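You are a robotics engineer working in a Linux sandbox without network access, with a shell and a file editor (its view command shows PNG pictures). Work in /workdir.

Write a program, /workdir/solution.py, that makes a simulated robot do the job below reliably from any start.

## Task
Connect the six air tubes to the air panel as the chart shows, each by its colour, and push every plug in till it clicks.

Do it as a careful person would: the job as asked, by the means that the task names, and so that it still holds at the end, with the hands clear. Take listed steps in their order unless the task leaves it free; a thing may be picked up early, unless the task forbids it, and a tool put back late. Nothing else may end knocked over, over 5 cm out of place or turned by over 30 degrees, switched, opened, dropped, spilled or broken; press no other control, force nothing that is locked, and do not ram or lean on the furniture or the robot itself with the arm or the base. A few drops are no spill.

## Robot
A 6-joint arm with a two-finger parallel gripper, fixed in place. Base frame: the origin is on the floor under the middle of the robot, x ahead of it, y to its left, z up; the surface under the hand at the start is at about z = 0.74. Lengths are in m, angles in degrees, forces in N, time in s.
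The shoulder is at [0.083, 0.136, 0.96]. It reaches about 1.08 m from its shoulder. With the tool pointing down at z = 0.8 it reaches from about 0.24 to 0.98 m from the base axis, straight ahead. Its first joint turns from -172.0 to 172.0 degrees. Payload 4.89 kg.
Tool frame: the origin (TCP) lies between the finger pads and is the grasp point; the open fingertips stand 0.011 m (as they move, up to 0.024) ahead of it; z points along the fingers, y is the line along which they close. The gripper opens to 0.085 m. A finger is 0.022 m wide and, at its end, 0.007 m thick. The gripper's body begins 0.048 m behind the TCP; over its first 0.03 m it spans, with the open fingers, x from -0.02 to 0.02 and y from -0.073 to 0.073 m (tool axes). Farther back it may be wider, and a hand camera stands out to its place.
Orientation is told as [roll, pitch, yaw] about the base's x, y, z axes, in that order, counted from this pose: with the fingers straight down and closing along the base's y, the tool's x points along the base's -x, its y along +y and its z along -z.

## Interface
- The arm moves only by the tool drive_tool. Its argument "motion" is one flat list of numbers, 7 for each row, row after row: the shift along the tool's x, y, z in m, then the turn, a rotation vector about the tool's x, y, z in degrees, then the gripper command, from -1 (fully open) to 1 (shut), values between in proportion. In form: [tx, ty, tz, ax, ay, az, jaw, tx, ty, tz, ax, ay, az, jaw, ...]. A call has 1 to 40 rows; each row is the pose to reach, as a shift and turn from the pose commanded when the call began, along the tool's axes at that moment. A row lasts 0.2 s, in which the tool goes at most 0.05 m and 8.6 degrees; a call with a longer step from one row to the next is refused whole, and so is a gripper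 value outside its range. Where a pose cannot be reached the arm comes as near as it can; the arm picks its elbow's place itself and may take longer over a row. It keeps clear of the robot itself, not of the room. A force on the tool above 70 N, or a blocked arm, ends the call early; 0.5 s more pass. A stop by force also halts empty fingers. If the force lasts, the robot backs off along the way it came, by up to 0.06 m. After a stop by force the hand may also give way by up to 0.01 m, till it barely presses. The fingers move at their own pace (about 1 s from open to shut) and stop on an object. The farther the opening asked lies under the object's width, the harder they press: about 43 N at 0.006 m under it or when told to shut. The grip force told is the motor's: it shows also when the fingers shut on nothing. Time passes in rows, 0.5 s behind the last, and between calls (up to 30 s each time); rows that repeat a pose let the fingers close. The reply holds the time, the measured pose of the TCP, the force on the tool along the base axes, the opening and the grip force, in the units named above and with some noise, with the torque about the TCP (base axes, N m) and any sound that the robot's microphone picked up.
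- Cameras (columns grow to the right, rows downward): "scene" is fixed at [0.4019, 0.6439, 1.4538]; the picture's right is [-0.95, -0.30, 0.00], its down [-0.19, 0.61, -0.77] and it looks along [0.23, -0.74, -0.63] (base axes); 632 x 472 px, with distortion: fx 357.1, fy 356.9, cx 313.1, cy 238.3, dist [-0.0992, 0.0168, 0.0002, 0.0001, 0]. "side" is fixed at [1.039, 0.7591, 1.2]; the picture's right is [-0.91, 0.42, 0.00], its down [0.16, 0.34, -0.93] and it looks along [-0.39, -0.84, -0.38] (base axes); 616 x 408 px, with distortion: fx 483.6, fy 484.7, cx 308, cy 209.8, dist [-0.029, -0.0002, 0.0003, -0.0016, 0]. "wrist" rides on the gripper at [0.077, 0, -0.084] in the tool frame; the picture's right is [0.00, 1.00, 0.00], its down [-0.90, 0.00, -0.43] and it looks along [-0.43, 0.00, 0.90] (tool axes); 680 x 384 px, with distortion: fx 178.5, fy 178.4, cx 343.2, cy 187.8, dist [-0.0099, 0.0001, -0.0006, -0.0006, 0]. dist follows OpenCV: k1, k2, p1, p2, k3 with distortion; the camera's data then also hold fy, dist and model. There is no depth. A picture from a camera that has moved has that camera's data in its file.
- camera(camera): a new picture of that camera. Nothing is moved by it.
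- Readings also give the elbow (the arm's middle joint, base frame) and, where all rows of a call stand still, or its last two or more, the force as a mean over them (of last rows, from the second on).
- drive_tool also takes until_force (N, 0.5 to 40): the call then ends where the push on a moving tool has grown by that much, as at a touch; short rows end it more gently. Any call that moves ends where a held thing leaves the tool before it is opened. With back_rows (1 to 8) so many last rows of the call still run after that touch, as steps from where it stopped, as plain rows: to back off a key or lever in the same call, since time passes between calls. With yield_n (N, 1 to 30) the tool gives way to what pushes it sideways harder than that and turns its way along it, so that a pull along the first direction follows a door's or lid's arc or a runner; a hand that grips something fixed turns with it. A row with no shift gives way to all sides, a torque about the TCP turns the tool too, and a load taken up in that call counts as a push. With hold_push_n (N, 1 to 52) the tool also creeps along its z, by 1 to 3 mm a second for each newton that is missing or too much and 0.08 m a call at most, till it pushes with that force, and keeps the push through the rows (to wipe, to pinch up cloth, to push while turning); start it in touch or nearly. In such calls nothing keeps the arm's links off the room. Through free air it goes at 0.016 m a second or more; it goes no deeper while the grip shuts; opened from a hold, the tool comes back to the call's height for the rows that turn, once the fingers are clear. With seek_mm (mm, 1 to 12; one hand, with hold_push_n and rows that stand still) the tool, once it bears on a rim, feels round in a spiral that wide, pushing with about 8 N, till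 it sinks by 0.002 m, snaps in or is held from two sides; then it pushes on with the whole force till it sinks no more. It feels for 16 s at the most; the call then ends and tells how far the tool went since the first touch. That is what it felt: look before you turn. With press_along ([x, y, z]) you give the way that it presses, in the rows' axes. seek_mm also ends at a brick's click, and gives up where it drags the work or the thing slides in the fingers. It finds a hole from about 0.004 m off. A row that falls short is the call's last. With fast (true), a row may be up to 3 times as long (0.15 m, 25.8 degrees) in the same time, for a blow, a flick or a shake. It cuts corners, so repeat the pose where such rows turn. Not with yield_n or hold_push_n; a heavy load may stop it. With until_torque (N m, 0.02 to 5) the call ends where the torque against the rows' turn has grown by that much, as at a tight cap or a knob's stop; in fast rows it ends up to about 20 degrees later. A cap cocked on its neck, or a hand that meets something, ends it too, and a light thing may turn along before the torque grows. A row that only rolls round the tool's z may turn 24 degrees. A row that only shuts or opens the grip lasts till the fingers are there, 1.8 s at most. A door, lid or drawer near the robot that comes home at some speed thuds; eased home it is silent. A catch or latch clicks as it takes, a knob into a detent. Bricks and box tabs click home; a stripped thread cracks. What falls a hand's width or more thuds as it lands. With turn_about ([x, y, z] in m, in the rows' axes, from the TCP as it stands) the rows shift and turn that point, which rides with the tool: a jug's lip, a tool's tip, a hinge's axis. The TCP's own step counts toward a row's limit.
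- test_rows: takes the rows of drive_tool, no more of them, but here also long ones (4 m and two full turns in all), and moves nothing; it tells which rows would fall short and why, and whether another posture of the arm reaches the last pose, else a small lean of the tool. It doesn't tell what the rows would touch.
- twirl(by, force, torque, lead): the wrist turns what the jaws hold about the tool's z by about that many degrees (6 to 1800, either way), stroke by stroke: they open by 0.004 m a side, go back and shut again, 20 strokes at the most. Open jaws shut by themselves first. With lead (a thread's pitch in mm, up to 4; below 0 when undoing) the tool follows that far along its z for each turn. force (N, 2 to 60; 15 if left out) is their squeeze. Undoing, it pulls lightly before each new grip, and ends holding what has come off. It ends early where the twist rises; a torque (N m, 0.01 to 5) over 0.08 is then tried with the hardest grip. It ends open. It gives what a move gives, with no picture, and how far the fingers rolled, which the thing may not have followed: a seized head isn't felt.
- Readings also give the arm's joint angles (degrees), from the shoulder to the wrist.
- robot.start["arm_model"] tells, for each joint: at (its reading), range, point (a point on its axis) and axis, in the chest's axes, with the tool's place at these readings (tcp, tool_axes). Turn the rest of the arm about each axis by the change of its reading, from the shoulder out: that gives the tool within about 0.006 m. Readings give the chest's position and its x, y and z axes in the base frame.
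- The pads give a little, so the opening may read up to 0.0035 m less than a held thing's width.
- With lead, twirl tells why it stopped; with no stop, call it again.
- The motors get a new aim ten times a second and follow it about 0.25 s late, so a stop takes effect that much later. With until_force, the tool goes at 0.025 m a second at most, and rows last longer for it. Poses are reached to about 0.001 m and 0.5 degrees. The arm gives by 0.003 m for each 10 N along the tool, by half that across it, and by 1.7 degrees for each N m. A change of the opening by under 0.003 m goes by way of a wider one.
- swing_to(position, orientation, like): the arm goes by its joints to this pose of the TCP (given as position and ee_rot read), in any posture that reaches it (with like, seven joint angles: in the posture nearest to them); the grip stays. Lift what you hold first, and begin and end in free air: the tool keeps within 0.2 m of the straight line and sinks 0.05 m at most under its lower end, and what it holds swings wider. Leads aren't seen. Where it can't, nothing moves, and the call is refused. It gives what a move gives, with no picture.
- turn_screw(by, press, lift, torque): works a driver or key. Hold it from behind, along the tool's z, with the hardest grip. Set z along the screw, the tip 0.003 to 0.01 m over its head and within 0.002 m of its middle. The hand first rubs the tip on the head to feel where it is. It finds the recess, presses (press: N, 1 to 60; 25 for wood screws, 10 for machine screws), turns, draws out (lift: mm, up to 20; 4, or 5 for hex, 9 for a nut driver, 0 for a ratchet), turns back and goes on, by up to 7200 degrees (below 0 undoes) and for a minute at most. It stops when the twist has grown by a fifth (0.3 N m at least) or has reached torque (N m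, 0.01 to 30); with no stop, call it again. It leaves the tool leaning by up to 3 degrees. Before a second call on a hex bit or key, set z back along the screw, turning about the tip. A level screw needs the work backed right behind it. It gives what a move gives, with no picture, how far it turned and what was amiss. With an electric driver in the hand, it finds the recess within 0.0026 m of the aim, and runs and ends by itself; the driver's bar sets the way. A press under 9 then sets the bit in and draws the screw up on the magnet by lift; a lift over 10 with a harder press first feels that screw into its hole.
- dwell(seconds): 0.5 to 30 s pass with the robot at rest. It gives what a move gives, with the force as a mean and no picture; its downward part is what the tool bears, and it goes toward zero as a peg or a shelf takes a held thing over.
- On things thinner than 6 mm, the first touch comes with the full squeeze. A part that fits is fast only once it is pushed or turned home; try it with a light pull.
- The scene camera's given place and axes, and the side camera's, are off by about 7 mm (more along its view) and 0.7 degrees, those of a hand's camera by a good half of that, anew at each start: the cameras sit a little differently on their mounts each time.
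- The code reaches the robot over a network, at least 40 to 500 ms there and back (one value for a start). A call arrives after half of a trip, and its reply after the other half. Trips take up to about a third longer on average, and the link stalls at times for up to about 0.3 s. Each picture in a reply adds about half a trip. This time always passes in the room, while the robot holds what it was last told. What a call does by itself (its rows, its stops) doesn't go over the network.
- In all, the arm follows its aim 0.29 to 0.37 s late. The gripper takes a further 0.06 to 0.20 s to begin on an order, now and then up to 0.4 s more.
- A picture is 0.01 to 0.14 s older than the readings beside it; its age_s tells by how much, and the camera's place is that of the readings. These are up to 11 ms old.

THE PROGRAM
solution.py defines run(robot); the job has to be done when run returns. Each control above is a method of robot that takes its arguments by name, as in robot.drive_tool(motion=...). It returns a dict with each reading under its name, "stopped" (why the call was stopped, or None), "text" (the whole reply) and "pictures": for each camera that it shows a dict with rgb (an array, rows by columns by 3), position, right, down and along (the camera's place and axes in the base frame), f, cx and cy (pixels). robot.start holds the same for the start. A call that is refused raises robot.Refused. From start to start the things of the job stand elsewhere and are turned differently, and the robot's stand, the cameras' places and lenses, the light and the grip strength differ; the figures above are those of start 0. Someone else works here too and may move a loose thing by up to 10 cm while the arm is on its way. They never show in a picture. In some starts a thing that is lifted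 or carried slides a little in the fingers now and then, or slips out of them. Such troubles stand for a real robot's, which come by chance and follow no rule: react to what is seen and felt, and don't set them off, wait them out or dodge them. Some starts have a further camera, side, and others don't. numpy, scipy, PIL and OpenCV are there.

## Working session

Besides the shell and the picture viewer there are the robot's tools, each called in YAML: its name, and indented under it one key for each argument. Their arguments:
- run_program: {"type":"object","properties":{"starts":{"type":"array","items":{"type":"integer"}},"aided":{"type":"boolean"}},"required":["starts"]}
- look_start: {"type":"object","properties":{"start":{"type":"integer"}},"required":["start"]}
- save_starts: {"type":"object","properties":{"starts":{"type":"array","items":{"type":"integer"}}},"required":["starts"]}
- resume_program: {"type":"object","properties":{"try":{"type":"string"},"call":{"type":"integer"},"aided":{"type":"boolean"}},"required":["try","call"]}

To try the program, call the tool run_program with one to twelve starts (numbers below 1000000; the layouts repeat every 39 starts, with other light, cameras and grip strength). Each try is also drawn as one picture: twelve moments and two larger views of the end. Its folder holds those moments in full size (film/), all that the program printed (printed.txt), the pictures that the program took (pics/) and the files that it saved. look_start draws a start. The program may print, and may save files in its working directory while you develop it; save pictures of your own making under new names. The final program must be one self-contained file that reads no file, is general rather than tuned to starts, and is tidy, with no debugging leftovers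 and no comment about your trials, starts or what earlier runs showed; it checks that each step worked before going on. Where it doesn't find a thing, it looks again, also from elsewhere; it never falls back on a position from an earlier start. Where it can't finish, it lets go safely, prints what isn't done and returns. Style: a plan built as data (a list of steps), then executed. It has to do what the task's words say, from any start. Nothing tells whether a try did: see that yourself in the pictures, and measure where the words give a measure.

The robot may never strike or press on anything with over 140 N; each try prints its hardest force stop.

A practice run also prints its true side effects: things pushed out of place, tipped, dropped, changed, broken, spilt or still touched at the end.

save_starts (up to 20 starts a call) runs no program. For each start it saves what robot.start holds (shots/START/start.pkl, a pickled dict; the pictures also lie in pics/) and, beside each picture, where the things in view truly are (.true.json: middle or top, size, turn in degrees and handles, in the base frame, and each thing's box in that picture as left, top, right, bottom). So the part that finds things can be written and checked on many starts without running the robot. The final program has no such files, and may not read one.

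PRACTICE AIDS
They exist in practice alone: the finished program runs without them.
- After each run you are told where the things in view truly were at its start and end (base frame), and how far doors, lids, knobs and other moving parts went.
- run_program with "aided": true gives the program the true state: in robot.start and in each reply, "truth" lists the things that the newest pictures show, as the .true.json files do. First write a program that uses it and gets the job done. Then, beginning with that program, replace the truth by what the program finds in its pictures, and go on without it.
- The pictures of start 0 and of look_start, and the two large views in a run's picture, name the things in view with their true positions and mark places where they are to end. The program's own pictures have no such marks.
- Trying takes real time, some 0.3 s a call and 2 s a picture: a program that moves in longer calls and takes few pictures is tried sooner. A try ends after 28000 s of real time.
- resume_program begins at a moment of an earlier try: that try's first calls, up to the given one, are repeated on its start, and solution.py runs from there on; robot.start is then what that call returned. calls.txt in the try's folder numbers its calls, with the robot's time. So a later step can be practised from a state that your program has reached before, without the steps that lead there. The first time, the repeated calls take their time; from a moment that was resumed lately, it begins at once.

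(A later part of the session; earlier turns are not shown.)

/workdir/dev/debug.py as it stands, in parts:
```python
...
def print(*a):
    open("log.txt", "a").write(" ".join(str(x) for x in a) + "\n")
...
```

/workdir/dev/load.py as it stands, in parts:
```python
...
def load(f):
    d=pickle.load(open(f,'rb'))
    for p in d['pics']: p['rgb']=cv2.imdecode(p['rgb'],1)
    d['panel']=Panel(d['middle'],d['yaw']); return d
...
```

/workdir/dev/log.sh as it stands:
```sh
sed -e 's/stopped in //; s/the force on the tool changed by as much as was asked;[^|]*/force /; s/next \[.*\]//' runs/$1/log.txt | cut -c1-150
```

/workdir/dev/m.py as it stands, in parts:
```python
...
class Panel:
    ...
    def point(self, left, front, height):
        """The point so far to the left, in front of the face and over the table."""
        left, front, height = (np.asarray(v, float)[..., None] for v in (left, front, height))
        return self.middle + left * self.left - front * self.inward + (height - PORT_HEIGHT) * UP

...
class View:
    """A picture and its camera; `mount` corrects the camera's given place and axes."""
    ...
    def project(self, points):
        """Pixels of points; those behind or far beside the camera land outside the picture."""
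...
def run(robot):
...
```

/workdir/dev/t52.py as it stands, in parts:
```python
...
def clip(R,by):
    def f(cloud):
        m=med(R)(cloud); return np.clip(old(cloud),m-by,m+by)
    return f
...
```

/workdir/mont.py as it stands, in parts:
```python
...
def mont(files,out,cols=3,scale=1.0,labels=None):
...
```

```bash
cd /workdir; sh dev/log.sh 053_start1215 | head -120; cat dev/seq.py
```

```text
01 white VALVE A call 42  
   pick plug [116.8  49.5   7.4] fit 0.97 turn 88 pitch -1.6 cost 1.6 rp [-10.   0.] open 22.0 [-5.  0. 20.]
   push True [ 0.5 12.7 -0.7] roll -4 w 13.5
03 white PRESS UP call 85  
   pick plug [131.3 332.7 -27.5] fit 1.14 turn 161 pitch 31.9 cost 0.0 rp [ 0.  31.9] open 22.0 [-5.   0.  17.5]
   push True [ 0.5 12.1  0.5] roll -1 w 13.7
05 red FLAP FOLD call 125  
   pick plug [ 62.2 227.6   9.9] fit 0.98 turn -137 pitch -3.1 cost 1.4 rp [ 0.  -3.1] open 22.0 [-5.   0.  17.5]
   hold [-5.7  0.  20. ] width 13.9
   push True [ 0.3 13.2  2.8] roll 0 w 13.3
07 red VALVE E call 168  
   pick plug [-105.2  306.6   -5.8] fit 0.98 turn 161 pitch 18.6 cost 1.6 rp [10.  18.6] open 18.5 [-1.   0.  17.5]
   push True [ 0.1 12.5  0.8] roll -0 w 13.7
09 yellow VALVE D call 208  
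   PASS [-195.5   83.     7.5] to [-205.4  142.4] by -12 cost -17.1
VALVE D: other tubes crowd the yellow plug
11 black REGULATOR OUT call 239  
   pick plug [-243.8  213.9    6. ] fit 0.94 turn -82 pitch -0.9 cost 0.0 rp [0. 0.] open 22.0 [-5.   0.  17.5]
   push True [ 0.2 11.6  0.8] roll -1 w 14.1
13 black VALVE P call 284  
   pick plug [-40.6  81.8   8.2] fit 0.94 turn -59 pitch -0.4 cost 10.9 rp [-14.   0.] open 22.0 [-5.   0.  21.2]
   push False [ 0.3 15.   1.1] roll -0 w 13.7
   regrip
   push True [ 0.6 10.8  1. ] roll -0 w 13.7
15 blue PRESS DOWN call 329  
   PASS [ 97.6 147.7   6.3] to [108.7  81.6] by -13 cost -5.0
PRESS DOWN: other tubes crowd the blue plug
17 yellow VALVE D call 360  
   PASS [-194.3   83.1    7.7] to [-204.1  143. ] by -12 cost -6.1
     ! call 371 ['lay_anew', 'rake'] row 19: force | heard None F [-0.5 -0.7  1.8] [-191.    82.5   37.1]
   RAKE [-191.6   83.3   23.6] to [-250.3   71.2   23.6] cost 18.0
19 blue PRESS DOWN call 397  
   PASS [ 60.8 129.3   6. ] to [69.5 72.4] by -12 cost -14.9
   pick plug [ 60.  128.8   6.8] fit 1.03 turn 100 pitch 1.1 cost 10.6 rp [-14.   0.] open 22.0 [-5.   0.  21.2]
     ! call 411 ['set_down'] row 12: force | heard None F [ 0.  -0.7  0.8] [64.9 72.3 48.2]
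   set down [69.8 72.  26.4]
21 blue PRESS DOWN call 434  
   pick plug [-353.8   91.4    7.5] fit 1.03 turn -87 pitch -0.9 cost 0.3 rp [0. 0.] open 22.0 [-5.   0.  17.5]
   push True [ 0.1 12.4 -0.2] roll -0 w 13.9
23 blue VALVE B call 479  
   pick TUBE [220.  253.9  12.5] fit 1.00 turn -183 pitch 18.7 cost 11.0 rp [  0.  -18.7] open 20.0 [ 0.   0.  14.5]
   hold [-0.4  0.  15.6] width 5.1
   set down [ 68.2 152.7   9.5]
24 blue VALVE B call 509  
   pick TUBE [175.7 260.   12.3] fit 1.00 turn -162 pitch 27.4 cost 14.0 rp [  0.  -27.4] open 20.0 [ 0.   0.  15.8]
   hold [ 0.7  0.  17.3] width 5.2
   set down [ 57.1 154.    7.8]
25 blue VALVE B call 538  
   pick TUBE [171.4 260.1  12.2] fit 1.00 turn -161 pitch 27.8 cost 17.0 rp [  0.  -27.8] open 20.0 [ 0.  0. 16.]
   hold [-0.6  0.  17.2] width 4.8
   set down [ 56.4 153.6   8.1]
26 blue VALVE B call 567  
   pick TUBE [174.7 253.2  15.6] fit 1.00 turn -162 pitch 21.9 cost 20.0 rp [  0.  -21.9] open 20.0 [ 0.  0. 14.]
   hold [ 0.5  0.  15.2] width 5.3
   set down [ 63.4 153.9   9.4]
27 blue VALVE B call 596  
   pick TUBE [174.2 246.5  18.1] fit 1.00 turn -163 pitch 18.5 cost 23.0 rp [  0.  -18.5] open 20.0 [ 0.  0. 14.]
   hold [ 0.  0. 15.] width 4.8
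   set down [ 69.6 154.   11.6]
28 blue VALVE B call 625  
   pick TUBE [172.2 253.4  15.2] fit 1.00 turn -162 pitch 22.7 cost 26.0 rp [  0.  -22.7] open 20.0 [ 0.  0. 14.]
   hold [ 0.2  0.  15.3] width 4.9
   set down [ 62.8 154.3   9.9]
29 yellow VALVE D call 654  
   pick plug [-270.7   51.3    7.9] fit 1.04 turn -80 pitch 1.1 cost 1.2 rp [0. 0.] open 18.5 [-9.   0.  17.5]
   push True [-0.  12.4 -0.3] roll 0 w 13.3
31 yellow EJECTOR AIR call 699  
   pick plug [-407.9  162.4    7.2] fit 1.01 turn -74 pitch -0.3 cost 0.4 rp [0. 0.] open 22.0 [-5.   0.  17.5]
   push True [ 0.2 12.8  0. ] roll -1 w 13.7
33 green VALVE C call 741  
   pick plug [-148.6   94.5    6.6] fit 1.04 turn -88 pitch -0.8 cost 0.2 rp [0. 0.] open 22.0 [-5.   0.  17.5]
   push True [ 0.5 13.  -0.3] roll -0 w 13.5
35 green FLAP BACK call 786  
   pick plug [-322.7  245.2    6.5] fit 1.06 turn -101 pitch -0.5 cost 3.6 rp [0. 0.] open 18.5 [-1.   0.  17.5]
   push True [ 0.5 13.1  1. ] roll -1 w 14.1
37 blue VALVE B call 827  
   pick TUBE [175.5 244.   18.9] fit 1.00 turn -161 pitch 16.4 cost 29.0 rp [  0.  -16.4] open 20.0 [ 0.  0. 14.]
   hold [ 0.2  0.  14.7] width 4.7
   set down [ 69.2 136.7  10.6]
38 blue VALVE B call 857  
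   pick plug [-110.3   82.7   12.1] fit 0.99 turn -68 pitch 24.4 cost 0.5 rp [ 0.  24.4] open 22.0 [-5.   0.  17.5]
     ! call 870 ['connect', 'carry'] row 10: force | heard None F [ 0.  -2.3 -1.8] [-68.1  84.1  92.9]
VALVE B: the blue tube is caught
   hooks {'blue': np.float64(0.3221983196641456)}
   set down [-139.4   84.3    8.3]
40 blue VALVE B call 895  
   pick plug [-125.6  102.    10. ] fit 1.00 turn -77 pitch 19.4 cost 0.0 rp [ 0.  19.4] open 22.0 [-5.   0.  17.5]
     ! call 908 ['connect', 'carry'] row 12: force | heard None F [-0.4 -3.3 -1.3] [-66.7  95.   93.2]
VALVE B: the blue tube is caught
   hooks {'blue': np.float64(0.30341039206544684)}
   set down [-124.8   72.3    6.8]
42 blue VALVE B call 934  
   pick plug [-122.5   73.2   11.4] fit 1.01 turn -72 pitch 22.6 cost 0.0 rp [ 0.  22.6] open 22.0 [-5.   0.  17.5]
     ! call 947 ['connect', 'carry'] row 12: force | heard None F [-1.  -2.6 -0.5] [-61.6  78.2  92.3]
VALVE B: the blue tube is caught
   hooks {'blue': np.float64(0.3115415519288248)}
   set down [-121.2   73.4    8. ]
44 blue VALVE B call 973  
   pick TUBE [-42.7 102.7  36.3] fit 1.00 turn -75 pitch 3.7 cost 32.0 rp [0.  3.7] open 20.0 [ 0.  0. 14.]
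   hold [ 0.   0.  15.2] width 4.6
   set down [ 39.1 134.5  10.4]
45 blue VALVE B call 1002  
VALVE B: other tubes crowd the blue plug
47 blue VALVE B call 1033  
VALVE B: other tubes crowd the blue plug
49 blue VALVE B call 1064  
   pick TUBE [-22.6 164.1  15. ] fit 1.00 turn -75 pitch 1.9 cost 35.7 rp [0.  1.9] open 20.0 [ 0.  0. 14.]
   hold [ 0.6  0.  14.9] width 4.6
   set down [ 29.8 132.2  10.3]
Not done: blue to VALVE B.
from load import *
fs=sorted(glob.glob('runs/%s/*_survey.pkl'%sys.argv[1]))
if len(sys.argv)>2: fs=[f for f in fs if str(int(f.split('/')[-1].split('_')[0])) in sys.argv[2:]]
mont([top(load(f)) for f in fs],'view/a.png',cols=3,labels=[f.split('/')[-1][:3] for f in fs])
```

```bash
cd /workdir; cat dev/p2.py
```

```text
# ---------------------------------------------------------------- seeing the tubes

COLOURS = list(CHART)
TUBE_RADIUS, SLEEVE_RADIUS, TIP_END = 0.003, 0.007, 0.025
SEATED = 0.013  # from the panel's face to the middle of a seated plug's sleeve
LOOK_OPENING = 0.024
# What the hand camera sees of the gripper: the fingers and the body, in tool axes, one side of each.
GRIPPER_OUTLINES = [[(0.013, 0.022, 0.027), (0.013, 0.026, -0.02), (-0.013, 0.024, 0.027)],
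                    [(0.016, 0.03, -0.012), (0.021, 0.062, -0.05), (0.02, 0.07, -0.075)]]
# How well a plug in plain view fits the pattern; black and white stand out less from the table.
CLEAR_FIT = {"black": 0.75, "white": 0.72, "blue": 0.87, "red": 0.87, "green": 0.87, "yellow": 0.87}

# A plug or a stretch of tube: its middle, the way to the tip and how well it fits the pictures.
Piece = namedtuple("Piece", "colour centre axis fit")
# A tube wound round the `other`: `hand` is 1 for a right-hand winding, else -1; `ends` are the ways out
# along the pair to where this tube is the upper one at the last crossing.
Twist = namedtuple("Twist", "other hand ends")


def frame_of(piece):
    """Level axes, as rows: the way that this piece points, its left and up."""
    return np.array([heading(yaw_of(piece.axis)), heading(yaw_of(piece.axis) + 90), UP])


def ramp(value, low, high):
    return np.clip((value - low) / (high - low), 0, 1)


def disc(size):
    return cv2.getStructuringElement(cv2.MORPH_ELLIPSE, (int(size) | 1,) * 2)


class Sight:
    """A hand camera's picture as maps (0 to 255): how much each pixel is of each tube's colour."""

    def __init__(self, view, panel, tool_position, tool_axes_now):
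        self.view, self.panel, self.layers = view, panel, {}
        raw = view.rgb.astype(np.float32)
        self.open = np.full(raw.shape[:2], 255, np.uint8)
        for outline in GRIPPER_OUTLINES:
            corners = np.r_[outline, np.multiply(outline, (1, -1, 1))] @ tool_axes_now.T + tool_position
            cv2.fillConvexPoly(self.open, cv2.convexHull(view.project(corners).astype(np.int32)), 0)
        self.open = np.minimum.accumulate(self.open)
        left, front = np.meshgrid(np.arange(-0.4, 0.4, 0.005), np.arange(0.02, 0.23, 0.005))
        table = view.sample(np.dstack([view.rgb, self.open]), panel.point(left, front, 0)).reshape(-1, 4)
        table = table[table[:, 3] == 255, :3]
        table = np.median(table if len(table) > 50 else raw.reshape(-1, 3), axis=0).astype(np.float32) + 1
        r, g, b = cv2.split(raw / table)
        most, least = np.maximum(np.maximum(r, g), b), np.minimum(np.minimum(r, g), b)
        sleeve = min(2 * SLEEVE_RADIUS * view.focal[0] / max(view.origin[2] - panel.table_z, 0.05), 20)
        ground = cv2.medianBlur(np.uint8(np.clip(g, 0.3, 2.0) * 100), int(4 * sleeve) | 1).astype(np.float32) / 100
        light = np.minimum(ground, cv2.morphologyEx(most, cv2.MORPH_CLOSE, disc(2.4 * sleeve))) + 0.02
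        dim = np.maximum(np.minimum(cv2.dilate(ground, disc(3 * sleeve)), 1.08), ground)
        dim = np.maximum(dim, cv2.morphologyEx(least, cv2.MORPH_OPEN, disc(2.4 * sleeve)))
        ceiling = 255 / table.max()
        full = np.maximum(np.minimum(1.45 * dim, ceiling), dim + 0.1)
        matt = cv2.morphologyEx(most, cv2.MORPH_OPEN, disc(0.4 * sleeve))
        maps = {
            "red": ramp((r - np.maximum(g, b)) / (most + 0.3), 0.12, 0.38),
            "green": ramp((g - np.maximum(r, b)) / (most + 0.3), 0.06, 0.24),
            "blue": ramp(np.minimum(b - r, 4 * (b - g)) / (most + 0.3), 0.15, 0.45),
            "yellow": ramp(np.minimum(np.minimum(r, g) - b, 3 * (g - 0.55 * r)) / (most + 0.3), 0.12, 0.36),
            "white": ramp((least - dim) / (full - dim), 0.1, 0.7) * ramp(least / (most + 0.01), 0.7, 0.82),
            "black": ramp(matt / light, 0.75, 0.45) * ramp(most - least, 0.3, 0.15),
        }
        self.maps = np.dstack([np.uint8(maps[colour] * self.open) for colour in COLOURS])
        # Where the table is burnt out, a white tube may lie unseen, but no other.
        self.glare = self.open * ((least > ceiling - 0.06) & (maps["white"] < 0.4))
        self.empty = np.uint8((self.maps.max(-1) < 64) & (self.open > self.glare))

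    def layer(self, colour):
        """This colour's map, that of what may cover it, and where the gripper hides nothing."""
        if colour not in self.layers:
            k = COLOURS.index(colour)
            cover = np.maximum(np.delete(self.maps, k, -1).max(-1), self.glare * (colour == "white"))
            self.layers[colour] = np.dstack([self.maps[..., k], cover, self.open])
        return self.layers[colour]

    def overlooks(self, point):
        """Whether the camera has the table, or the shade below its edge, behind this point."""
        return self.panel.local(point)[1] < TABLE_DEPTH or self.panel.local(self.view.origin)[1] > 0.2


def plug_pattern():
    """Spots on and round a plug's outline: along, across (mm), the radius that lengthens them
    in a slanting view, and a weight that is positive where the plug's colour has to be."""
    spots = [(s, t, 0, 1.0) for s in (-10, -3.5, 3.5, 10) for t in (-6, -4, 0, 4, 6)]
    spots += [(s, t, 0, -1.0) for s in (-10, -3.5, 3.5, 10) for t in (-10, -8, 8, 10)]
    for end in (-1, 1):
        spots += [(12 * end, t, 5.4 * end, 1.0) for t in (-4.5, 4.5)]
        spots += [(s * end, t, 5.4 * end, -1.0) for s in (14, 16) for t in (-4.5, 4.5)]
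    spots += [(s, 0, 7, -1.0) for s in (16, 21)] + [(s, 0, 3, -2.0) for s in (30, 35, 40)] + [(-16, 0, -6, -1.0)]
    spots += [(-s, t, -5, 1.2) for s in (22, 27, 32) for t in (-1.5, 1.5)]
    spots += [(-s, t, -5, -0.7) for s in (22, 27, 32) for t in (-6, 6)]
    along, across, bulge, weight = np.array(spots, np.float32).T
    weight = np.where(weight > 0, weight / weight[weight > 0].sum(), weight / -weight[weight < 0].sum())
    return along / 1000, across / 1000, bulge / 1000, weight


PLUG_PATTERN = plug_pattern()


def best_sights(sights, point, count=6):
    """The nearest sights that show this point."""
    showing = [sight for sight in sights if sight.overlooks(point) and sight.view.pick(sight.open, point[None])[0]]
    return sorted(showing, key=lambda sight: np.linalg.norm(sight.view.origin - point))[:count]


def plug_fit(sights, colour, centres, axes):
    """How well plugs at these places fit the pictures (about 1 for a clear plug, 0 for nothing there)."""
    along, across, bulge, weight = PLUG_PATTERN
    centres, axes = centres.astype(np.float32), axes.astype(np.float32)
    total, trust, count = (np.zeros(len(centres)) for _ in range(3))
    for sight in sights:
        ray = centres - sight.view.origin.astype(np.float32)
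        distance = np.linalg.norm(ray, axis=1)
        side = np.cross(axes, ray / distance[:, None])
        sine = np.maximum(np.linalg.norm(side, axis=1), 0.2)
        stretch = along + bulge * np.sqrt(np.maximum(1 / sine ** 2 - 1, 0))[:, None]
        points = centres[:, None] + stretch[..., None] * axes[:, None]
        points += across[:, None] * (side / sine[:, None])[:, None]
        own, other, seen = np.moveaxis(sight.view.sample(sight.layer(colour), points) / np.float32(255), -1, 0)
        own = own + 0.35 * other * (1 - own) * (weight > 0)
        visible = ramp(seen.mean(1), 0.85, 1.0) * ramp(sine, 0.35, 0.55)
        share = visible * (sine / distance) ** 2
        total, trust, count = total + share * (own @ weight), trust + share, count + visible
    return total / (trust + 1e-9) * ramp(count, 0, 1.5) / CLEAR_FIT[colour]


def unlikely(panel, centres, axes):
    """What to take off the fit of these plugs: a little if they don't lie flat, much if they cut into the table."""
    afloat = np.hypot((centres[:, 2] - panel.table_z - SLEEVE_RADIUS) / 0.006, axes[:, 2] / 0.25)
    sunk = 0.0
    for along, radius in ((TIP_END, 0.003), (0.013, SLEEVE_RADIUS), (-0.013, SLEEVE_RADIUS), (-0.03, TUBE_RADIUS)):
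        _, front, height = panel.local(centres + along * axes).T
        sunk = np.maximum(sunk, (radius - height) * (front < TABLE_DEPTH - 0.006))
    return 0.02 * np.minimum(afloat, 1) + 0.4 * ramp(sunk, 0.0015, 0.012)


def refine_plug(sights, panel, plug, reach=0.004, swing=0.25):
    """The best fitting plug near this one."""
    random = np.random.default_rng(0)
    centre, axis = plug.centre, plug.axis
    sights = best_sights(sights, centre)
    for scale in 0.72 ** np.arange(9):
        centres = centre + reach * scale * random.normal(size=(160, 3))
        axes = unit(axis + swing * scale * random.normal(size=(160, 3)))
        centres[0], axes[0] = centre, axis
        value = plug_fit(sights, plug.colour, centres, axes) - unlikely(panel, centres, axes)
        best = np.argsort(-value)[:10]
        centre, axis = centres[best].mean(0), unit(axes[best].mean(0))
    return Piece(plug.colour, centre, axis, plug_fit(sights, plug.colour, centre[None], axis[None])[0])


def carve(sights, panel, points):
    """For each colour, those of the points at which every picture shows it, or another tube before it."""
    middle = points.mean(0)
    sights = sorted((sight for sight in sights if sight.overlooks(middle)),
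                    key=lambda sight: np.linalg.norm(sight.view.origin - middle))
    for sight in sights:
        points = points[sight.view.pick(sight.empty, points) == 0]
    count, glare, votes = np.zeros(len(points)), np.zeros(len(points)), np.zeros((len(points), len(COLOURS)))
    for sight in sights:
        count += sight.view.pick(sight.open, points) > 0
        glare += sight.view.pick(sight.glare, points) > 0
        votes += sight.view.pick(sight.maps, points) > 100
    needed = np.maximum(3, (count - glare) * (0.6 + 0.2 * ramp(points[:, 2] - panel.table_z, 0.02, 0.05)))
    return [points[(own >= needed) & ((glare == 0) | (colour == "white"))] for colour, own in zip(COLOURS, votes.T)]


def supported(panel, cloud, gap):
    """The cloud without specks and without the parts that rest on nothing."""
    if not len(cloud):
        return cloud
    tree = cKDTree(cloud)
    _, part = connected_components(tree.sparse_distance_matrix(tree, gap, output_type="coo_matrix"))
    left, front, height = panel.local(cloud).T
    in_line = (abs(height - PORT_HEIGHT) < 0.004) & (abs(left[:, None] - ROW).min(1) < 0.004)
    on_table = (height < 0.018) & (front < TABLE_DEPTH - 0.008)
    resting = np.bincount(part, on_table | (in_line & (abs(front - 0.04) < 0.008))) > 0
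    return cloud[(resting & (np.bincount(part) >= 12))[part]]


def spread_spots(cloud, spacing, most):
    """The points of a cloud that have most others round them, apart from each other."""
    if not len(cloud):
        return []
    crowd = cKDTree(cloud).query_ball_point(cloud, SLEEVE_RADIUS + 0.001, return_length=True)
    spots = []
    while crowd.max() > 0 and len(spots) < most:
        spots.append(cloud[crowd.argmax()])
        crowd[np.linalg.norm(cloud - spots[-1], axis=1) < spacing] = 0
    return spots


class Scene:
    """The tubes as a set of pictures shows them: a cloud of lattice points for each colour."""

    def __init__(self, sights, panel, lefts, fronts, cell, whole):
        self.sights, self.panel, self.voxel, self.found = sights, panel, 1.25 * cell ** 3, {}
        lefts, fronts = np.arange(*lefts, cell), np.arange(max(fronts[0], 0.006), fronts[1], cell)
        zones = [(fronts[fronts < TABLE_DEPTH], np.arange(0.001, 0.08, 1.25 * cell)),
                 (fronts[fronts >= TABLE_DEPTH], np.arange(-0.075, 0.05, 1.25 * cell))]
        lattices = (panel.point(*np.meshgrid(lefts[first:first + 25], *zone))
                    for zone in zones if len(zone[0]) for first in range(0, len(lefts), 25))
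        blocks = [carve(sights, panel, lattice.reshape(-1, 3).astype(np.float32)) for lattice in lattices]
        clouds = [np.concatenate(parts).astype(float) for parts in zip(*blocks)]
        self.clouds = {colour: supported(panel, cloud, 0.009) if whole else cloud
                       for colour, cloud in zip(COLOURS, clouds)}

    def others(self, colour):
        """All other tubes; the dark side of the table top, which looks like a black one, is left out."""
        clouds = dict(self.clouds)
        _, front, height = self.panel.local(clouds["black"]).T
        clouds["black"] = clouds["black"][(abs(front - TABLE_DEPTH - 0.004) > 0.012) | (height > 0.016)]
        return np.concatenate([cloud for name, cloud in clouds.items() if name != colour])

    def plugs(self, colour):
        """The plugs of this colour that aren't in a port, the best seen first."""
        if colour not in self.found:
            yaw, pitch = np.radians(np.mgrid[0:360:12, -54:55:18].reshape(2, -1))
            axes = np.tile(np.c_[np.cos(yaw) * np.cos(pitch), np.sin(yaw) * np.cos(pitch), np.sin(pitch)], (3, 1))
            slides = np.repeat([-0.005, 0, 0.005], len(yaw))[:, None] * axes
            guesses = []
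            for spot in spread_spots(self.clouds[colour], 0.02, 12):
                value = plug_fit(best_sights(self.sights, spot, 4), colour, spot + slides, axes)
                value -= 0.05 * abs(axes[:, 2]) + 0.5 * unlikely(self.panel, spot + slides, axes)
                best = value.argmax()
                guesses.append(Piece(colour, spot + slides[best], axes[best], value[best]))
            guesses = sorted((guess for guess in guesses if not self.at_port(guess)), key=lambda guess: -guess.fit)
            found = [refine_plug(self.sights, self.panel, guess) for guess in guesses[:4] if guess.fit > 0.35]
            self.found[colour] = plugs = []
            for plug in sorted(found, key=lambda plug: -plug.fit):
                apart = all(np.linalg.norm(plug.centre - other.centre) > 0.03 for other in plugs)
                if plug.fit > 0.6 and apart and not self.at_port(plug):
                    plugs.append(plug)
        return self.found[colour]

    def at_port(self, plug):
        left, front, height = self.panel.local(plug.centre)
        return front < 0.012 or (front < 0.03 and 0.022 < height < 0.07 and abs(ROW - left).min() < 0.015)

    def stretches(self, colour):
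        """Short straight stretches of this tube; their axes point either way along it."""
        cloud, found = self.clouds[colour], []
        for spot in spread_spots(cloud, 0.012, 60):
            near = cloud[np.linalg.norm((cloud - spot) * (1, 1, 0.7), axis=1) < 0.018]
            if len(near) >= 12:
                sizes, axes = np.linalg.eigh(np.cov((near * (1, 1, 0.5)).T))
                if sizes[2] > max(5 * sizes[1], 0.008 ** 2):
                    found.append(Piece(colour, near.mean(0), unit(axes[:, 2] * (1, 1, 2)), 1.0))
        return found

    @cached_property
    def levels(self):
        """Each tube's height at the points of its cloud; nan where that is too thin to tell."""
        return {colour: np.array([cloud[column, 2].mean() if len(column) >= 8 else np.nan
                                  for column in cKDTree(cloud[:, :2]).query_ball_point(cloud[:, :2], 0.005)])
                for colour, cloud in self.clouds.items() if len(cloud)}

    def lying_on(self, lower, upper, by=0.003):
        """The points of the upper tube that lie over the lower one, higher by so much at least."""
        below, above = self.clouds[lower], self.clouds[upper]
        if not (len(below) and len(above)):
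            return above[:0]
        gap, nearest = cKDTree(below[:, :2]).query(above[:, :2])
        rise = self.levels[upper] - self.levels[lower][nearest]
        return above[(gap < 0.006) & (rise > by)]

    def twist(self, colour, other):
        """How this tube is wound round the other one, or None if it isn't."""
        if min(len(self.lying_on(colour, other)), len(self.lying_on(other, colour))) < 12:
            return None
        pair = self.clouds[colour], self.clouds[other]
        both = np.concatenate([own[cKDTree(beside).query(own)[0] < 0.03] for own, beside in (pair, pair[::-1])])
        if len(both) < 100:
            return None
        axis = np.r_[np.linalg.eigh(np.cov(both[:, :2].T))[1][:, 1], 0.0]
        crossings, side, upper = [], 0, 0.0
        for along in np.arange(min(both @ axis), max(both @ axis), 0.005):
            own, beside = (cloud[abs(cloud @ axis - along) < 0.006] for cloud in pair)
            if min(len(own), len(beside)) < 6:
                upper += np.clip((len(own) - len(beside)) / 12, -1, 1)  # the upper tube hides the lower
                continue
            gap = own.mean(0) - beside.mean(0)
            aside, higher = gap @ np.cross(UP, axis), np.clip(gap[2] / 0.006, -1, 1)
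            upper += higher
            if abs(aside) > 0.003:
                if side * aside < 0:
                    crossings.append((np.sign(upper), side))
                side, upper = np.sign(aside), higher
        half_turns = sum(upper * side for upper, side in crossings)
        if abs(half_turns) < 2:
            return None
        hand = np.sign(half_turns)
        return Twist(other, hand, [axis * end for end, last in ((-1, 0), (1, -1)) if crossings[last] == (1, hand)])

    def hangs(self, colour):
        """How far this tube sticks out over the table's front edge."""
        return np.percentile(self.panel.local(self.clouds[colour])[:, 1], 96) - TABLE_DEPTH

    def room_ahead(self, piece):
        """How far this piece can go the way it points before it meets a tube that lies higher."""
        ahead, aside, over = frame_of(piece) @ (self.others(piece.colour) - piece.centre).T
        return ahead[(ahead > 0) & (abs(aside) < 0.02) & (over > 0.01)].min(initial=1.0)

    def in_port(self, colour, port):
        """How surely (0 to 1) a tube of this colour comes about straight out of this port."""
        front = np.r_[0.01:0.024:0.003, 0.036:0.056:0.003]
        aside, up = np.array(list(product((-0.06, 0, 0.06), (-0.003, 0, 0.004)))).T[..., None]
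        points = self.panel.point(PORTS[port] + aside * front, front, PORT_HEIGHT + up)
        shown = []
        for sight in best_sights(self.sights, points[4, 0]):
            own, _, seen = np.moveaxis(sight.view.sample(sight.layer(colour), points), -1, 0)
            if seen.min() == 255:
                shown.append(ramp(own / 255, 0.1, 0.5).mean(1).max())
        return float(np.mean(shown)) if shown else 0.5


def sight_from(arm, panel, position, angles):
    view = arm.look_from(position, angles)
    return Sight(view, panel, arm.position, arm.axes)


def survey(arm, panel, shift):
    """The whole table before the panel, from a row of places at its edge and one over the ports;
    `shift` moves the two rows against each other."""
    stations = [(left, 0.2, 0.185, -4, 0) for left in np.linspace(0.38, -0.42, 5) + shift]
    stations += [(left, 0.03, 0.166, 0, -90) for left in np.linspace(-0.45, 0.35, 5) - shift]
    here = panel.local(arm.position)[0]
    first = int(np.argmin([abs(left - here) for left, *_ in stations[:5]]))
    arm.opening = LOOK_OPENING
    sights = [sight_from(arm, panel, panel.point(left, front, height), (0, pitch, panel.yaw + turn))
              for left, front, height, pitch, turn in stations[first:] + stations[:first]]
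    return Scene(sights, panel, (-0.6, 0.5), (0.0, 0.38), 0.0025, whole=True)


def inspect(arm, panel, spot, turn):
    """What lies round this spot, from four near places with the tool turned so far from facing the panel."""
    left, front, height = panel.local(spot)
    yaw = panel.yaw + (turn if front < TABLE_DEPTH - 0.02 else 0)
    arm.opening, sights = LOOK_OPENING, []
    for along, across in ((-0.02, 0.085), (0.11, 0.0), (-0.02, -0.085), (-0.005, 0.0)):
        place = panel.local(spot + along * heading(yaw) + across * heading(yaw + 90))
        place = panel.point(place[0], max(place[1], 0.025), max(0.115 if front < TABLE_DEPTH else 0.09, height + 0.075))
        sights.append(sight_from(arm, panel, place, (0, 0, yaw)))
    return Scene(sights, panel, (left - 0.05, left + 0.05), (front - 0.05, front + 0.05), 0.0015, whole=False)
```

```bash
cd /workdir; python3 dev/seq.py 053_start1215 9 15 19 21 23 24 37 38 49; cp view/a.png view/b.png; python3 dev/seq.py 053_start1263 1 9 11 15 17 19 
```

```text
(no output)
```

View /workdir/view/b.png

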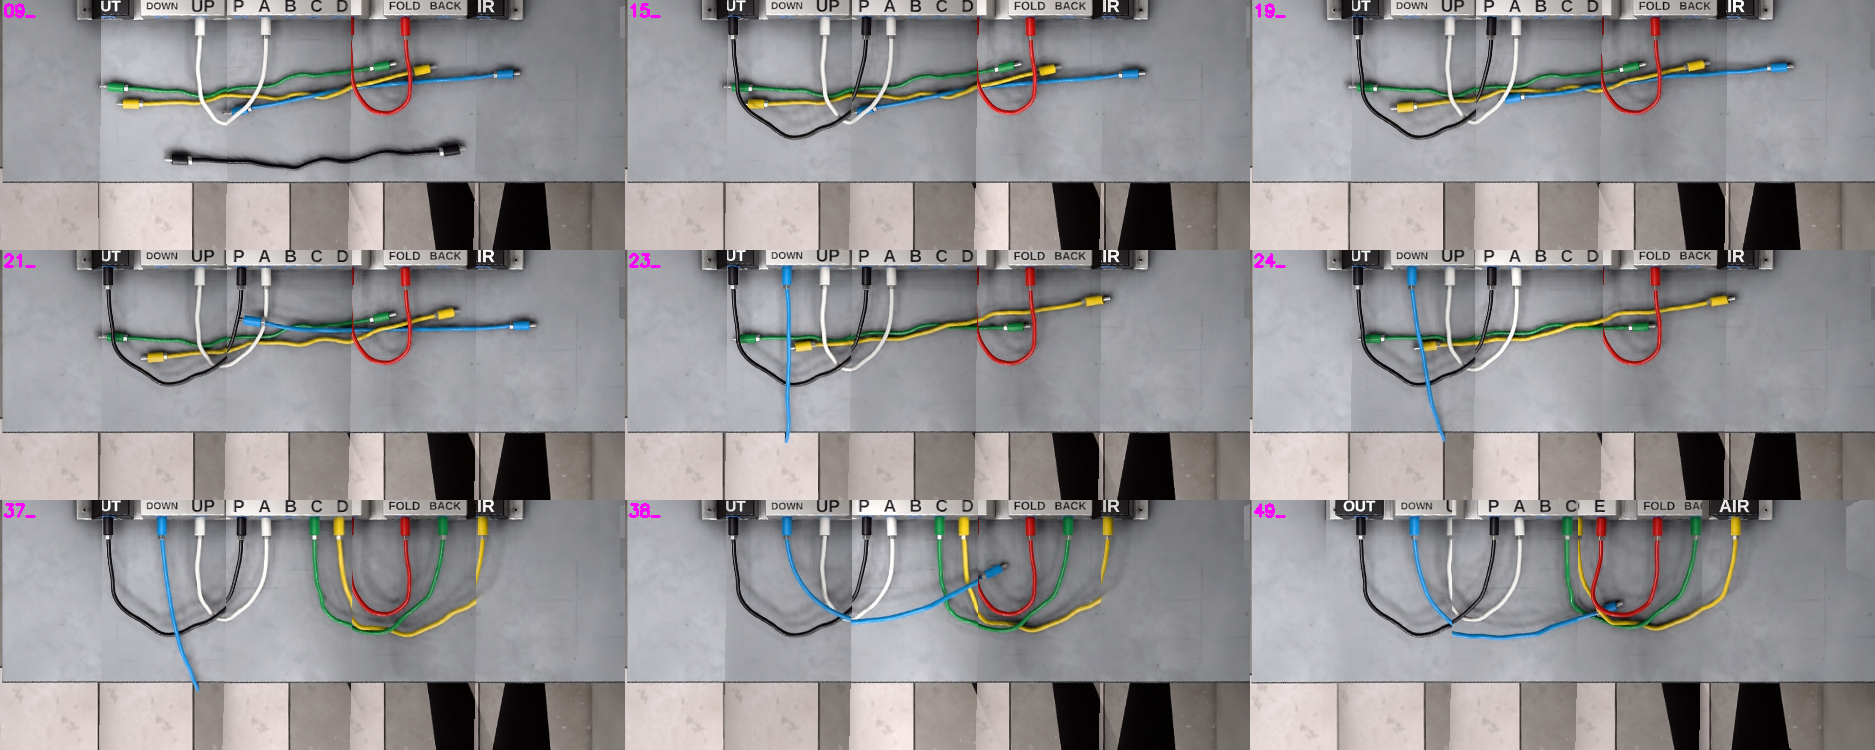

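View /workdir/view/a.png

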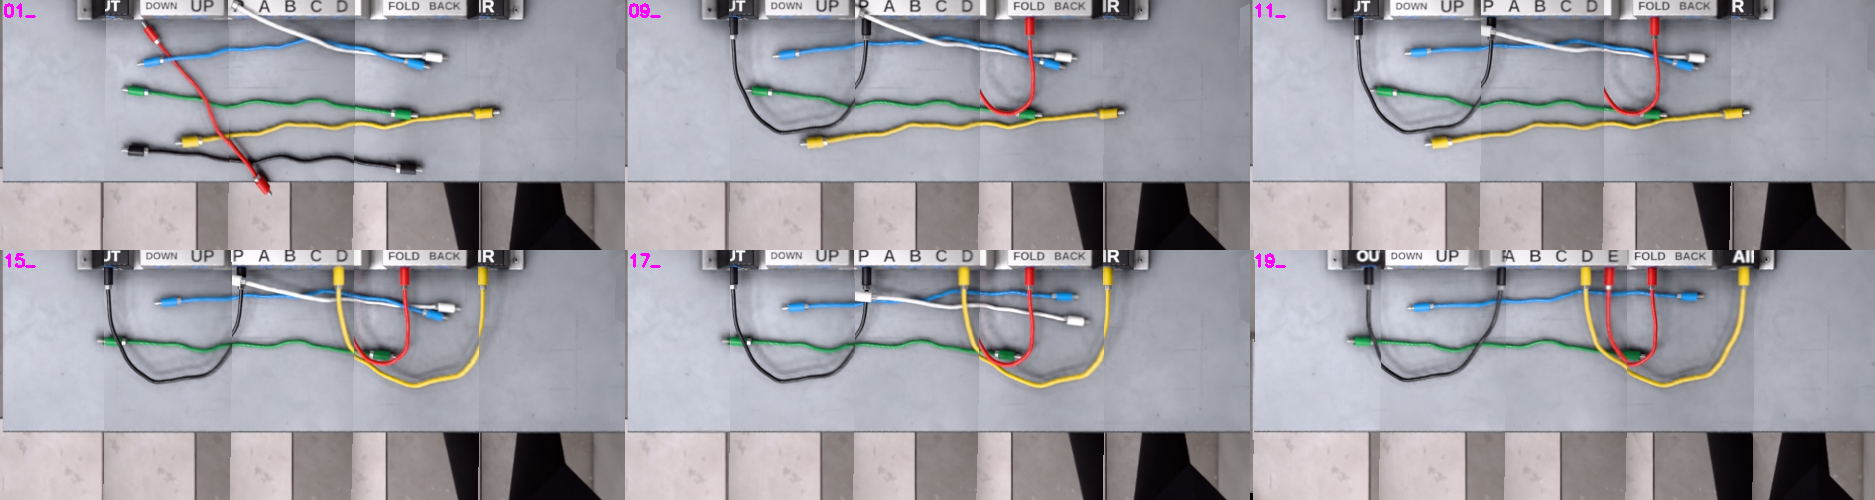

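```bash
cd /workdir; cat dev/log.sh; ls runs | sed 's/_.*//' | uniq -c | tail -25 | tr '\n' ' '; cat > dev/t66.py <<'E'
import glob,re,subprocess,sys
for d in sorted(glob.glob('runs/0[345]*')):
    n=int(d[5:8])
    if n<30: continue
    try: txt=subprocess.run(['sh','dev/log.sh',d[5:]],capture_output=True,text=True).stdout
    except Exception: continue
    rounds=re.split(r'\n(?=\d\d )','\n'+txt)
    done=[];out=[]
    for r in rounds:
        m=re.match(r'(\d\d) (\w+) ([A-Z ]+) call',r)
        if not m: continue
        c=m.group(2)
        if done.count(c)==1 and c in('blue',):
            p=re.search(r'pick (plug|TUBE) \[([^\]]*)\]',r)
            if p: out.append(p.group(1)[0]+'(%d,%d,%d)'%tuple(float(v) for v in p.group(2).split()))
            else: out.append('-')
        if 'push True' in r:
            if c=='blue' and done.count(c)==0: before=''.join(sorted(set({'black':'k'}.get(x,x[0]) for x in done))); first=m.group(3)
            done.append(c)
    if out and 'blue' in done: print(d[5:],first,before,' '.join(out[:5]))
E
python3 dev/t66.py
```

```text
sed -e 's/stopped in //; s/the force on the tool changed by as much as was asked;[^|]*/force /; s/next \[.*\]//' runs/$1/log.txt | cut -c1-150
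      8 029       1 030       1 031       8 032       1 033       1 034       8 035       1 036       1 037       1 038       8 039       1 040       1 041       1 042       8 043       8 044       8 045       8 046       8 047       8 048       8 049       1 050       1 051       6 052       8 053 032_start250 PRESS DOWN gkwy p(-120,80,9) p(-120,80,9) T(-29,108,34) p(-120,132,12)
032_start253 PRESS DOWN gkrw p(-131,98,23)
032_start254 PRESS DOWN krwy p(-137,72,17)
032_start257 PRESS DOWN  p(-113,155,7)
032_start260 PRESS DOWN r p(-125,115,22)
032_start262 PRESS DOWN rw p(-131,99,23)
032_start263 PRESS DOWN krw p(-133,81,22)
032_start267 PRESS DOWN  - - p(-118,139,7) - p(-120,141,8)
035_start264 PRESS DOWN krw p(-133,73,22)
035_start265 PRESS DOWN gkrwy p(-133,81,16)
035_start266 PRESS DOWN gkrw p(-129,85,24)
035_start271 PRESS DOWN w p(-114,83,7)
035_start273 PRESS DOWN w p(-113,84,7)
035_start278 PRESS DOWN w p(-115,115,7)
035_start299 PRESS DOWN r p(-128,126,18)
039_start277 PRESS DOWN gkwy p(-121,73,9)
039_start282 PRESS DOWN gkrwy p(-132,92,14)
039_start294 PRESS DOWN krw p(-131,134,18)
039_start300 PRESS DOWN gkrwy p(-133,90,14)
039_start311 PRESS DOWN gkw p(-108,139,8)
039_start325 PRESS DOWN gkw p(-116,130,8)
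039_start338 PRESS DOWN r p(-132,113,20)
043_start351 PRESS DOWN rw p(-115,159,7) T(-78,165,6) T(-45,126,31) p(-89,225,8) p(-36,128,17)
043_start355 PRESS DOWN gkw p(-115,158,8)
043_start356 PRESS DOWN  p(-117,143,17)
043_start360 PRESS DOWN gkrw p(-130,83,19)
043_start364 PRESS DOWN grwy p(-135,85,19)
043_start366 PRESS DOWN kr - p(-122,111,13)
043_start370 PRESS DOWN gkrw p(-138,106,15)
043_start377 PRESS DOWN rwy p(-111,84,21)
044_start391 PRESS DOWN krw p(-134,82,19)
044_start392 PRESS DOWN gw p(-110,155,7)
044_start393 PRESS DOWN  p(-101,53,7)
044_start396 PRESS DOWN krw T(-69,115,25) T(178,244,17) p(-95,233,6)
044_start397 PRESS DOWN gky p(-122,75,9) p(-122,75,9) T(-50,96,32) p(-116,106,9)
044_start398 PRESS DOWN gkrwy T(-71,160,19) T(77,231,22) p(-105,106,29)
044_start400 PRESS DOWN  p(-113,133,7)
044_start401 PRESS DOWN gw p(-117,144,8)
045_start402 PRESS DOWN krw p(-133,72,21)
045_start404 PRESS DOWN gkrwy p(-64,274,6)
045_start406 PRESS DOWN gkrwy p(-133,73,19)
045_start407 PRESS DOWN w p(-114,174,7)
045_start408 PRESS DOWN krw p(-134,93,14)
045_start410 PRESS DOWN krwy p(-134,80,17)
045_start412 PRESS DOWN krwy p(-136,93,17)
045_start413 PRESS DOWN kw p(-117,106,7)
053_start1215 PRESS DOWN krw T(220,253,12) T(175,260,12) T(171,260,12) T(174,253,15) T(174,246,18)
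053_start1224 PRESS DOWN krwy p(-128,98,20)
053_start1235 PRESS DOWN rw p(-127,80,30)
053_start1246 PRESS DOWN w - T(-63,95,7) p(-115,176,7)
053_start1254 PRESS DOWN gkrw p(-135,52,27)
053_start1263 PRESS DOWN kry p(-123,51,26)
053_start1274 PRESS DOWN rw p(-126,72,31)
053_start1285 PRESS DOWN w p(-112,127,6)
```

```bash
cd /workdir; cat dev/load.py | head -60; ls runs/053_start1215 | head -80 | tr '\n' ' '; ls runs/053_start1215/pics | wc -l; cat runs/053_start1215/calls.txt | sed -n '505,540p' | cut -c1-150
```

```text
import sys,glob,pickle; sys.path.insert(0,'/workdir/dev'); sys.path.insert(0,'/workdir')
from m import *; from data import toolpose; from mont import mont
np.set_printoptions(precision=1,suppress=True,linewidth=160)
def load(f):
    d=pickle.load(open(f,'rb'))
    for p in d['pics']: p['rgb']=cv2.imdecode(p['rgb'],1)
    d['panel']=Panel(d['middle'],d['yaw']); return d
def sights(d): return [Sight(View(p,d['mount']),d['panel'],*toolpose(p)) for p in d['pics']]
def gmask(v):
    t,R=toolpose(v.picture); op=np.ones(v.rgb.shape[:2],np.float32)
    for o in GRIPPER_OUTLINES: cv2.fillConvexPoly(op,cv2.convexHull(v.project(np.r_[o,np.multiply(o,(1,-1,1))]@R.T+t).astype(np.int32)),0)
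    return op
def top(d,cell=0.0016):
    """one-viewpoint-per-column mosaic"""
    P=d['panel']; front,left=np.meshgrid(np.arange(-0.03,0.37,cell),np.arange(0.48,-0.52,-cell),indexing='ij')
    pts=P.point(left,front,0.012); acc=np.zeros(pts.shape);W=np.zeros(pts.shape[:2])
    for p in d['pics']:
        v=View(p,d['mount']); im=v.sample(np.dstack([p['rgb'].astype(np.float32),gmask(v)]),pts)
        w=(im[...,3]>0.99)/np.linalg.norm(pts-v.origin,axis=-1)**(60)*(1 if P.local(v.origin)[1]<0.15 else 1e-30)
        acc+=im[...,:3]*w[...,None];W+=w
    return np.uint8(acc/(W[...,None]+1e-30))[...,::-1].copy()
class FakeRobot:
    def test_rows(s,motion): return {'text':'ok'}
    def __init__(s): s.start=pickle.load(open('/workdir/shots/0/start.pkl','rb'))
def fake_arm(start=0):
    r=FakeRobot(); r.start=pickle.load(open('/workdir/shots/%d/start.pkl'%start,'rb')); return Arm(r)
def scene_of(d,spot=None):
    P=d['panel']
    if d['kind']=='survey': return Scene(sights(d),P,(-0.6,0.5),(0,0.38),0.0025,True)
    l,f,h=P.local(spot if spot is not None else np.concatenate(list(d['clouds'].values())).mean(0))
    return Scene(sights(d),P,(l-.05,l+.05),(f-.05,f+.05),0.0015,False)
COL=dict(black=(0,0,0),blue=(255,100,0),white=(255,255,255),red=(0,0,255),green=(0,160,0),yellow=(0,220,220))
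def px(u,f,cell=0.0016): return (int((0.48-u)/cell),int((f+0.03)/cell))
def cloudpic(sc,shape):
    im=np.full(shape,150,np.uint8); im2=im.copy(); P=sc.panel
    for c,cl in sc.clouds.items():
        for u,fr,h in P.local(cl): cv2.circle(im,px(u,fr),1,COL[c],-1); cv2.circle(im2,(px(u,0)[0],int(120-h/0.0016)),1,COL[c],-1)
    return im,im2
def mark(im,sc,plugs):
    for p in plugs:
        a=sc.panel.local(p.centre); b=sc.panel.local(p.centre+0.04*p.axis)
        cv2.arrowedLine(im,px(*a[:2]),px(*b[:2]),(255,0,255),1); cv2.putText(im,'%s%.2f'%(p.colour[0],p.fit),px(a[0],a[1]-.012),0,0.35,(128,0,128),1)
01_survey.pkl 02_near.pkl 03_survey.pkl 04_near.pkl 05_survey.pkl 06_near.pkl 07_survey.pkl 08_near.pkl 09_survey.pkl 10_near.pkl 11_survey.pkl 12_near.pkl 13_survey.pkl 14_near.pkl 15_survey.pkl 16_near.pkl 17_survey.pkl 18_near.pkl 19_survey.pkl 20_near.pkl 21_survey.pkl 22_near.pkl 23_survey.pkl 24_survey.pkl 25_survey.pkl 26_survey.pkl 27_survey.pkl 28_survey.pkl 29_survey.pkl 30_near.pkl 31_survey.pkl 32_near.pkl 33_survey.pkl 34_near.pkl 35_survey.pkl 36_near.pkl 37_survey.pkl 38_survey.pkl 39_near.pkl 40_survey.pkl 41_near.pkl 42_survey.pkl 43_near.pkl 44_survey.pkl 45_survey.pkl 46_near.pkl 47_survey.pkl 48_near.pkl 49_survey.pkl 50_survey.pkl calls.txt film film.png log.txt pics printed.txt solution.py 784
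505 1071.1 s camera
506 1075.0 s drive_tool
507 1075.2 s camera
508 1077.6 s drive_tool
509 1077.7 s camera
510 1081.4 s drive_tool
511 1084.3 s drive_tool
512 1087.5 s drive_tool
513 1089.2 s drive_tool
514 1106.9 s drive_tool
515 1109.9 s drive_tool
516 1111.3 s drive_tool
517 1113.0 s drive_tool
518 1114.5 s drive_tool
519 1118.1 s drive_tool
520 1118.3 s camera
521 1120.7 s drive_tool
522 1120.8 s camera
523 1123.2 s drive_tool
524 1123.3 s camera
525 1127.3 s drive_tool
526 1127.5 s camera
527 1129.8 s drive_tool
528 1130.0 s camera
529 1132.4 s drive_tool
530 1132.5 s camera
531 1134.9 s drive_tool
532 1135.1 s camera
533 1137.5 s drive_tool
534 1137.7 s camera
535 1141.6 s drive_tool
536 1141.8 s camera
537 1144.4 s drive_tool
538 1144.5 s camera
539 1148.4 s drive_tool
540 1151.3 s drive_tool
```

```bash
cd /workdir; cat > dev/t67.py <<'E'
from load import *
ims=[];labs=[]
for n in sys.argv[2:]:
    d=load(glob.glob('runs/%s/%02d_*.pkl'%(sys.argv[1],int(n)))[0]); P=d['panel']
    spot=P.point(-0.06,0.12,0.02)
    best=sorted(d['pics'],key=lambda p:np.linalg.norm(View(p,d['mount']).origin-spot))[:2]
    for p in best:
        v=View(p,d['mount']); u,w=v.project(spot[None])[0]
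        u=int(np.clip(u,130,550)); w=int(np.clip(w,100,284))
        ims.append(cv2.resize(p['rgb'][w-100:w+100,u-130:u+130,::-1],None,fx=1.8,fy=1.8,interpolation=cv2.INTER_CUBIC)); labs.append(n)
mont(ims,'view/a.png',cols=4,labels=labs)
E
python3 dev/t67.py 053_start1215 38 40 44 45 49 50
```

```text
(no output)
```

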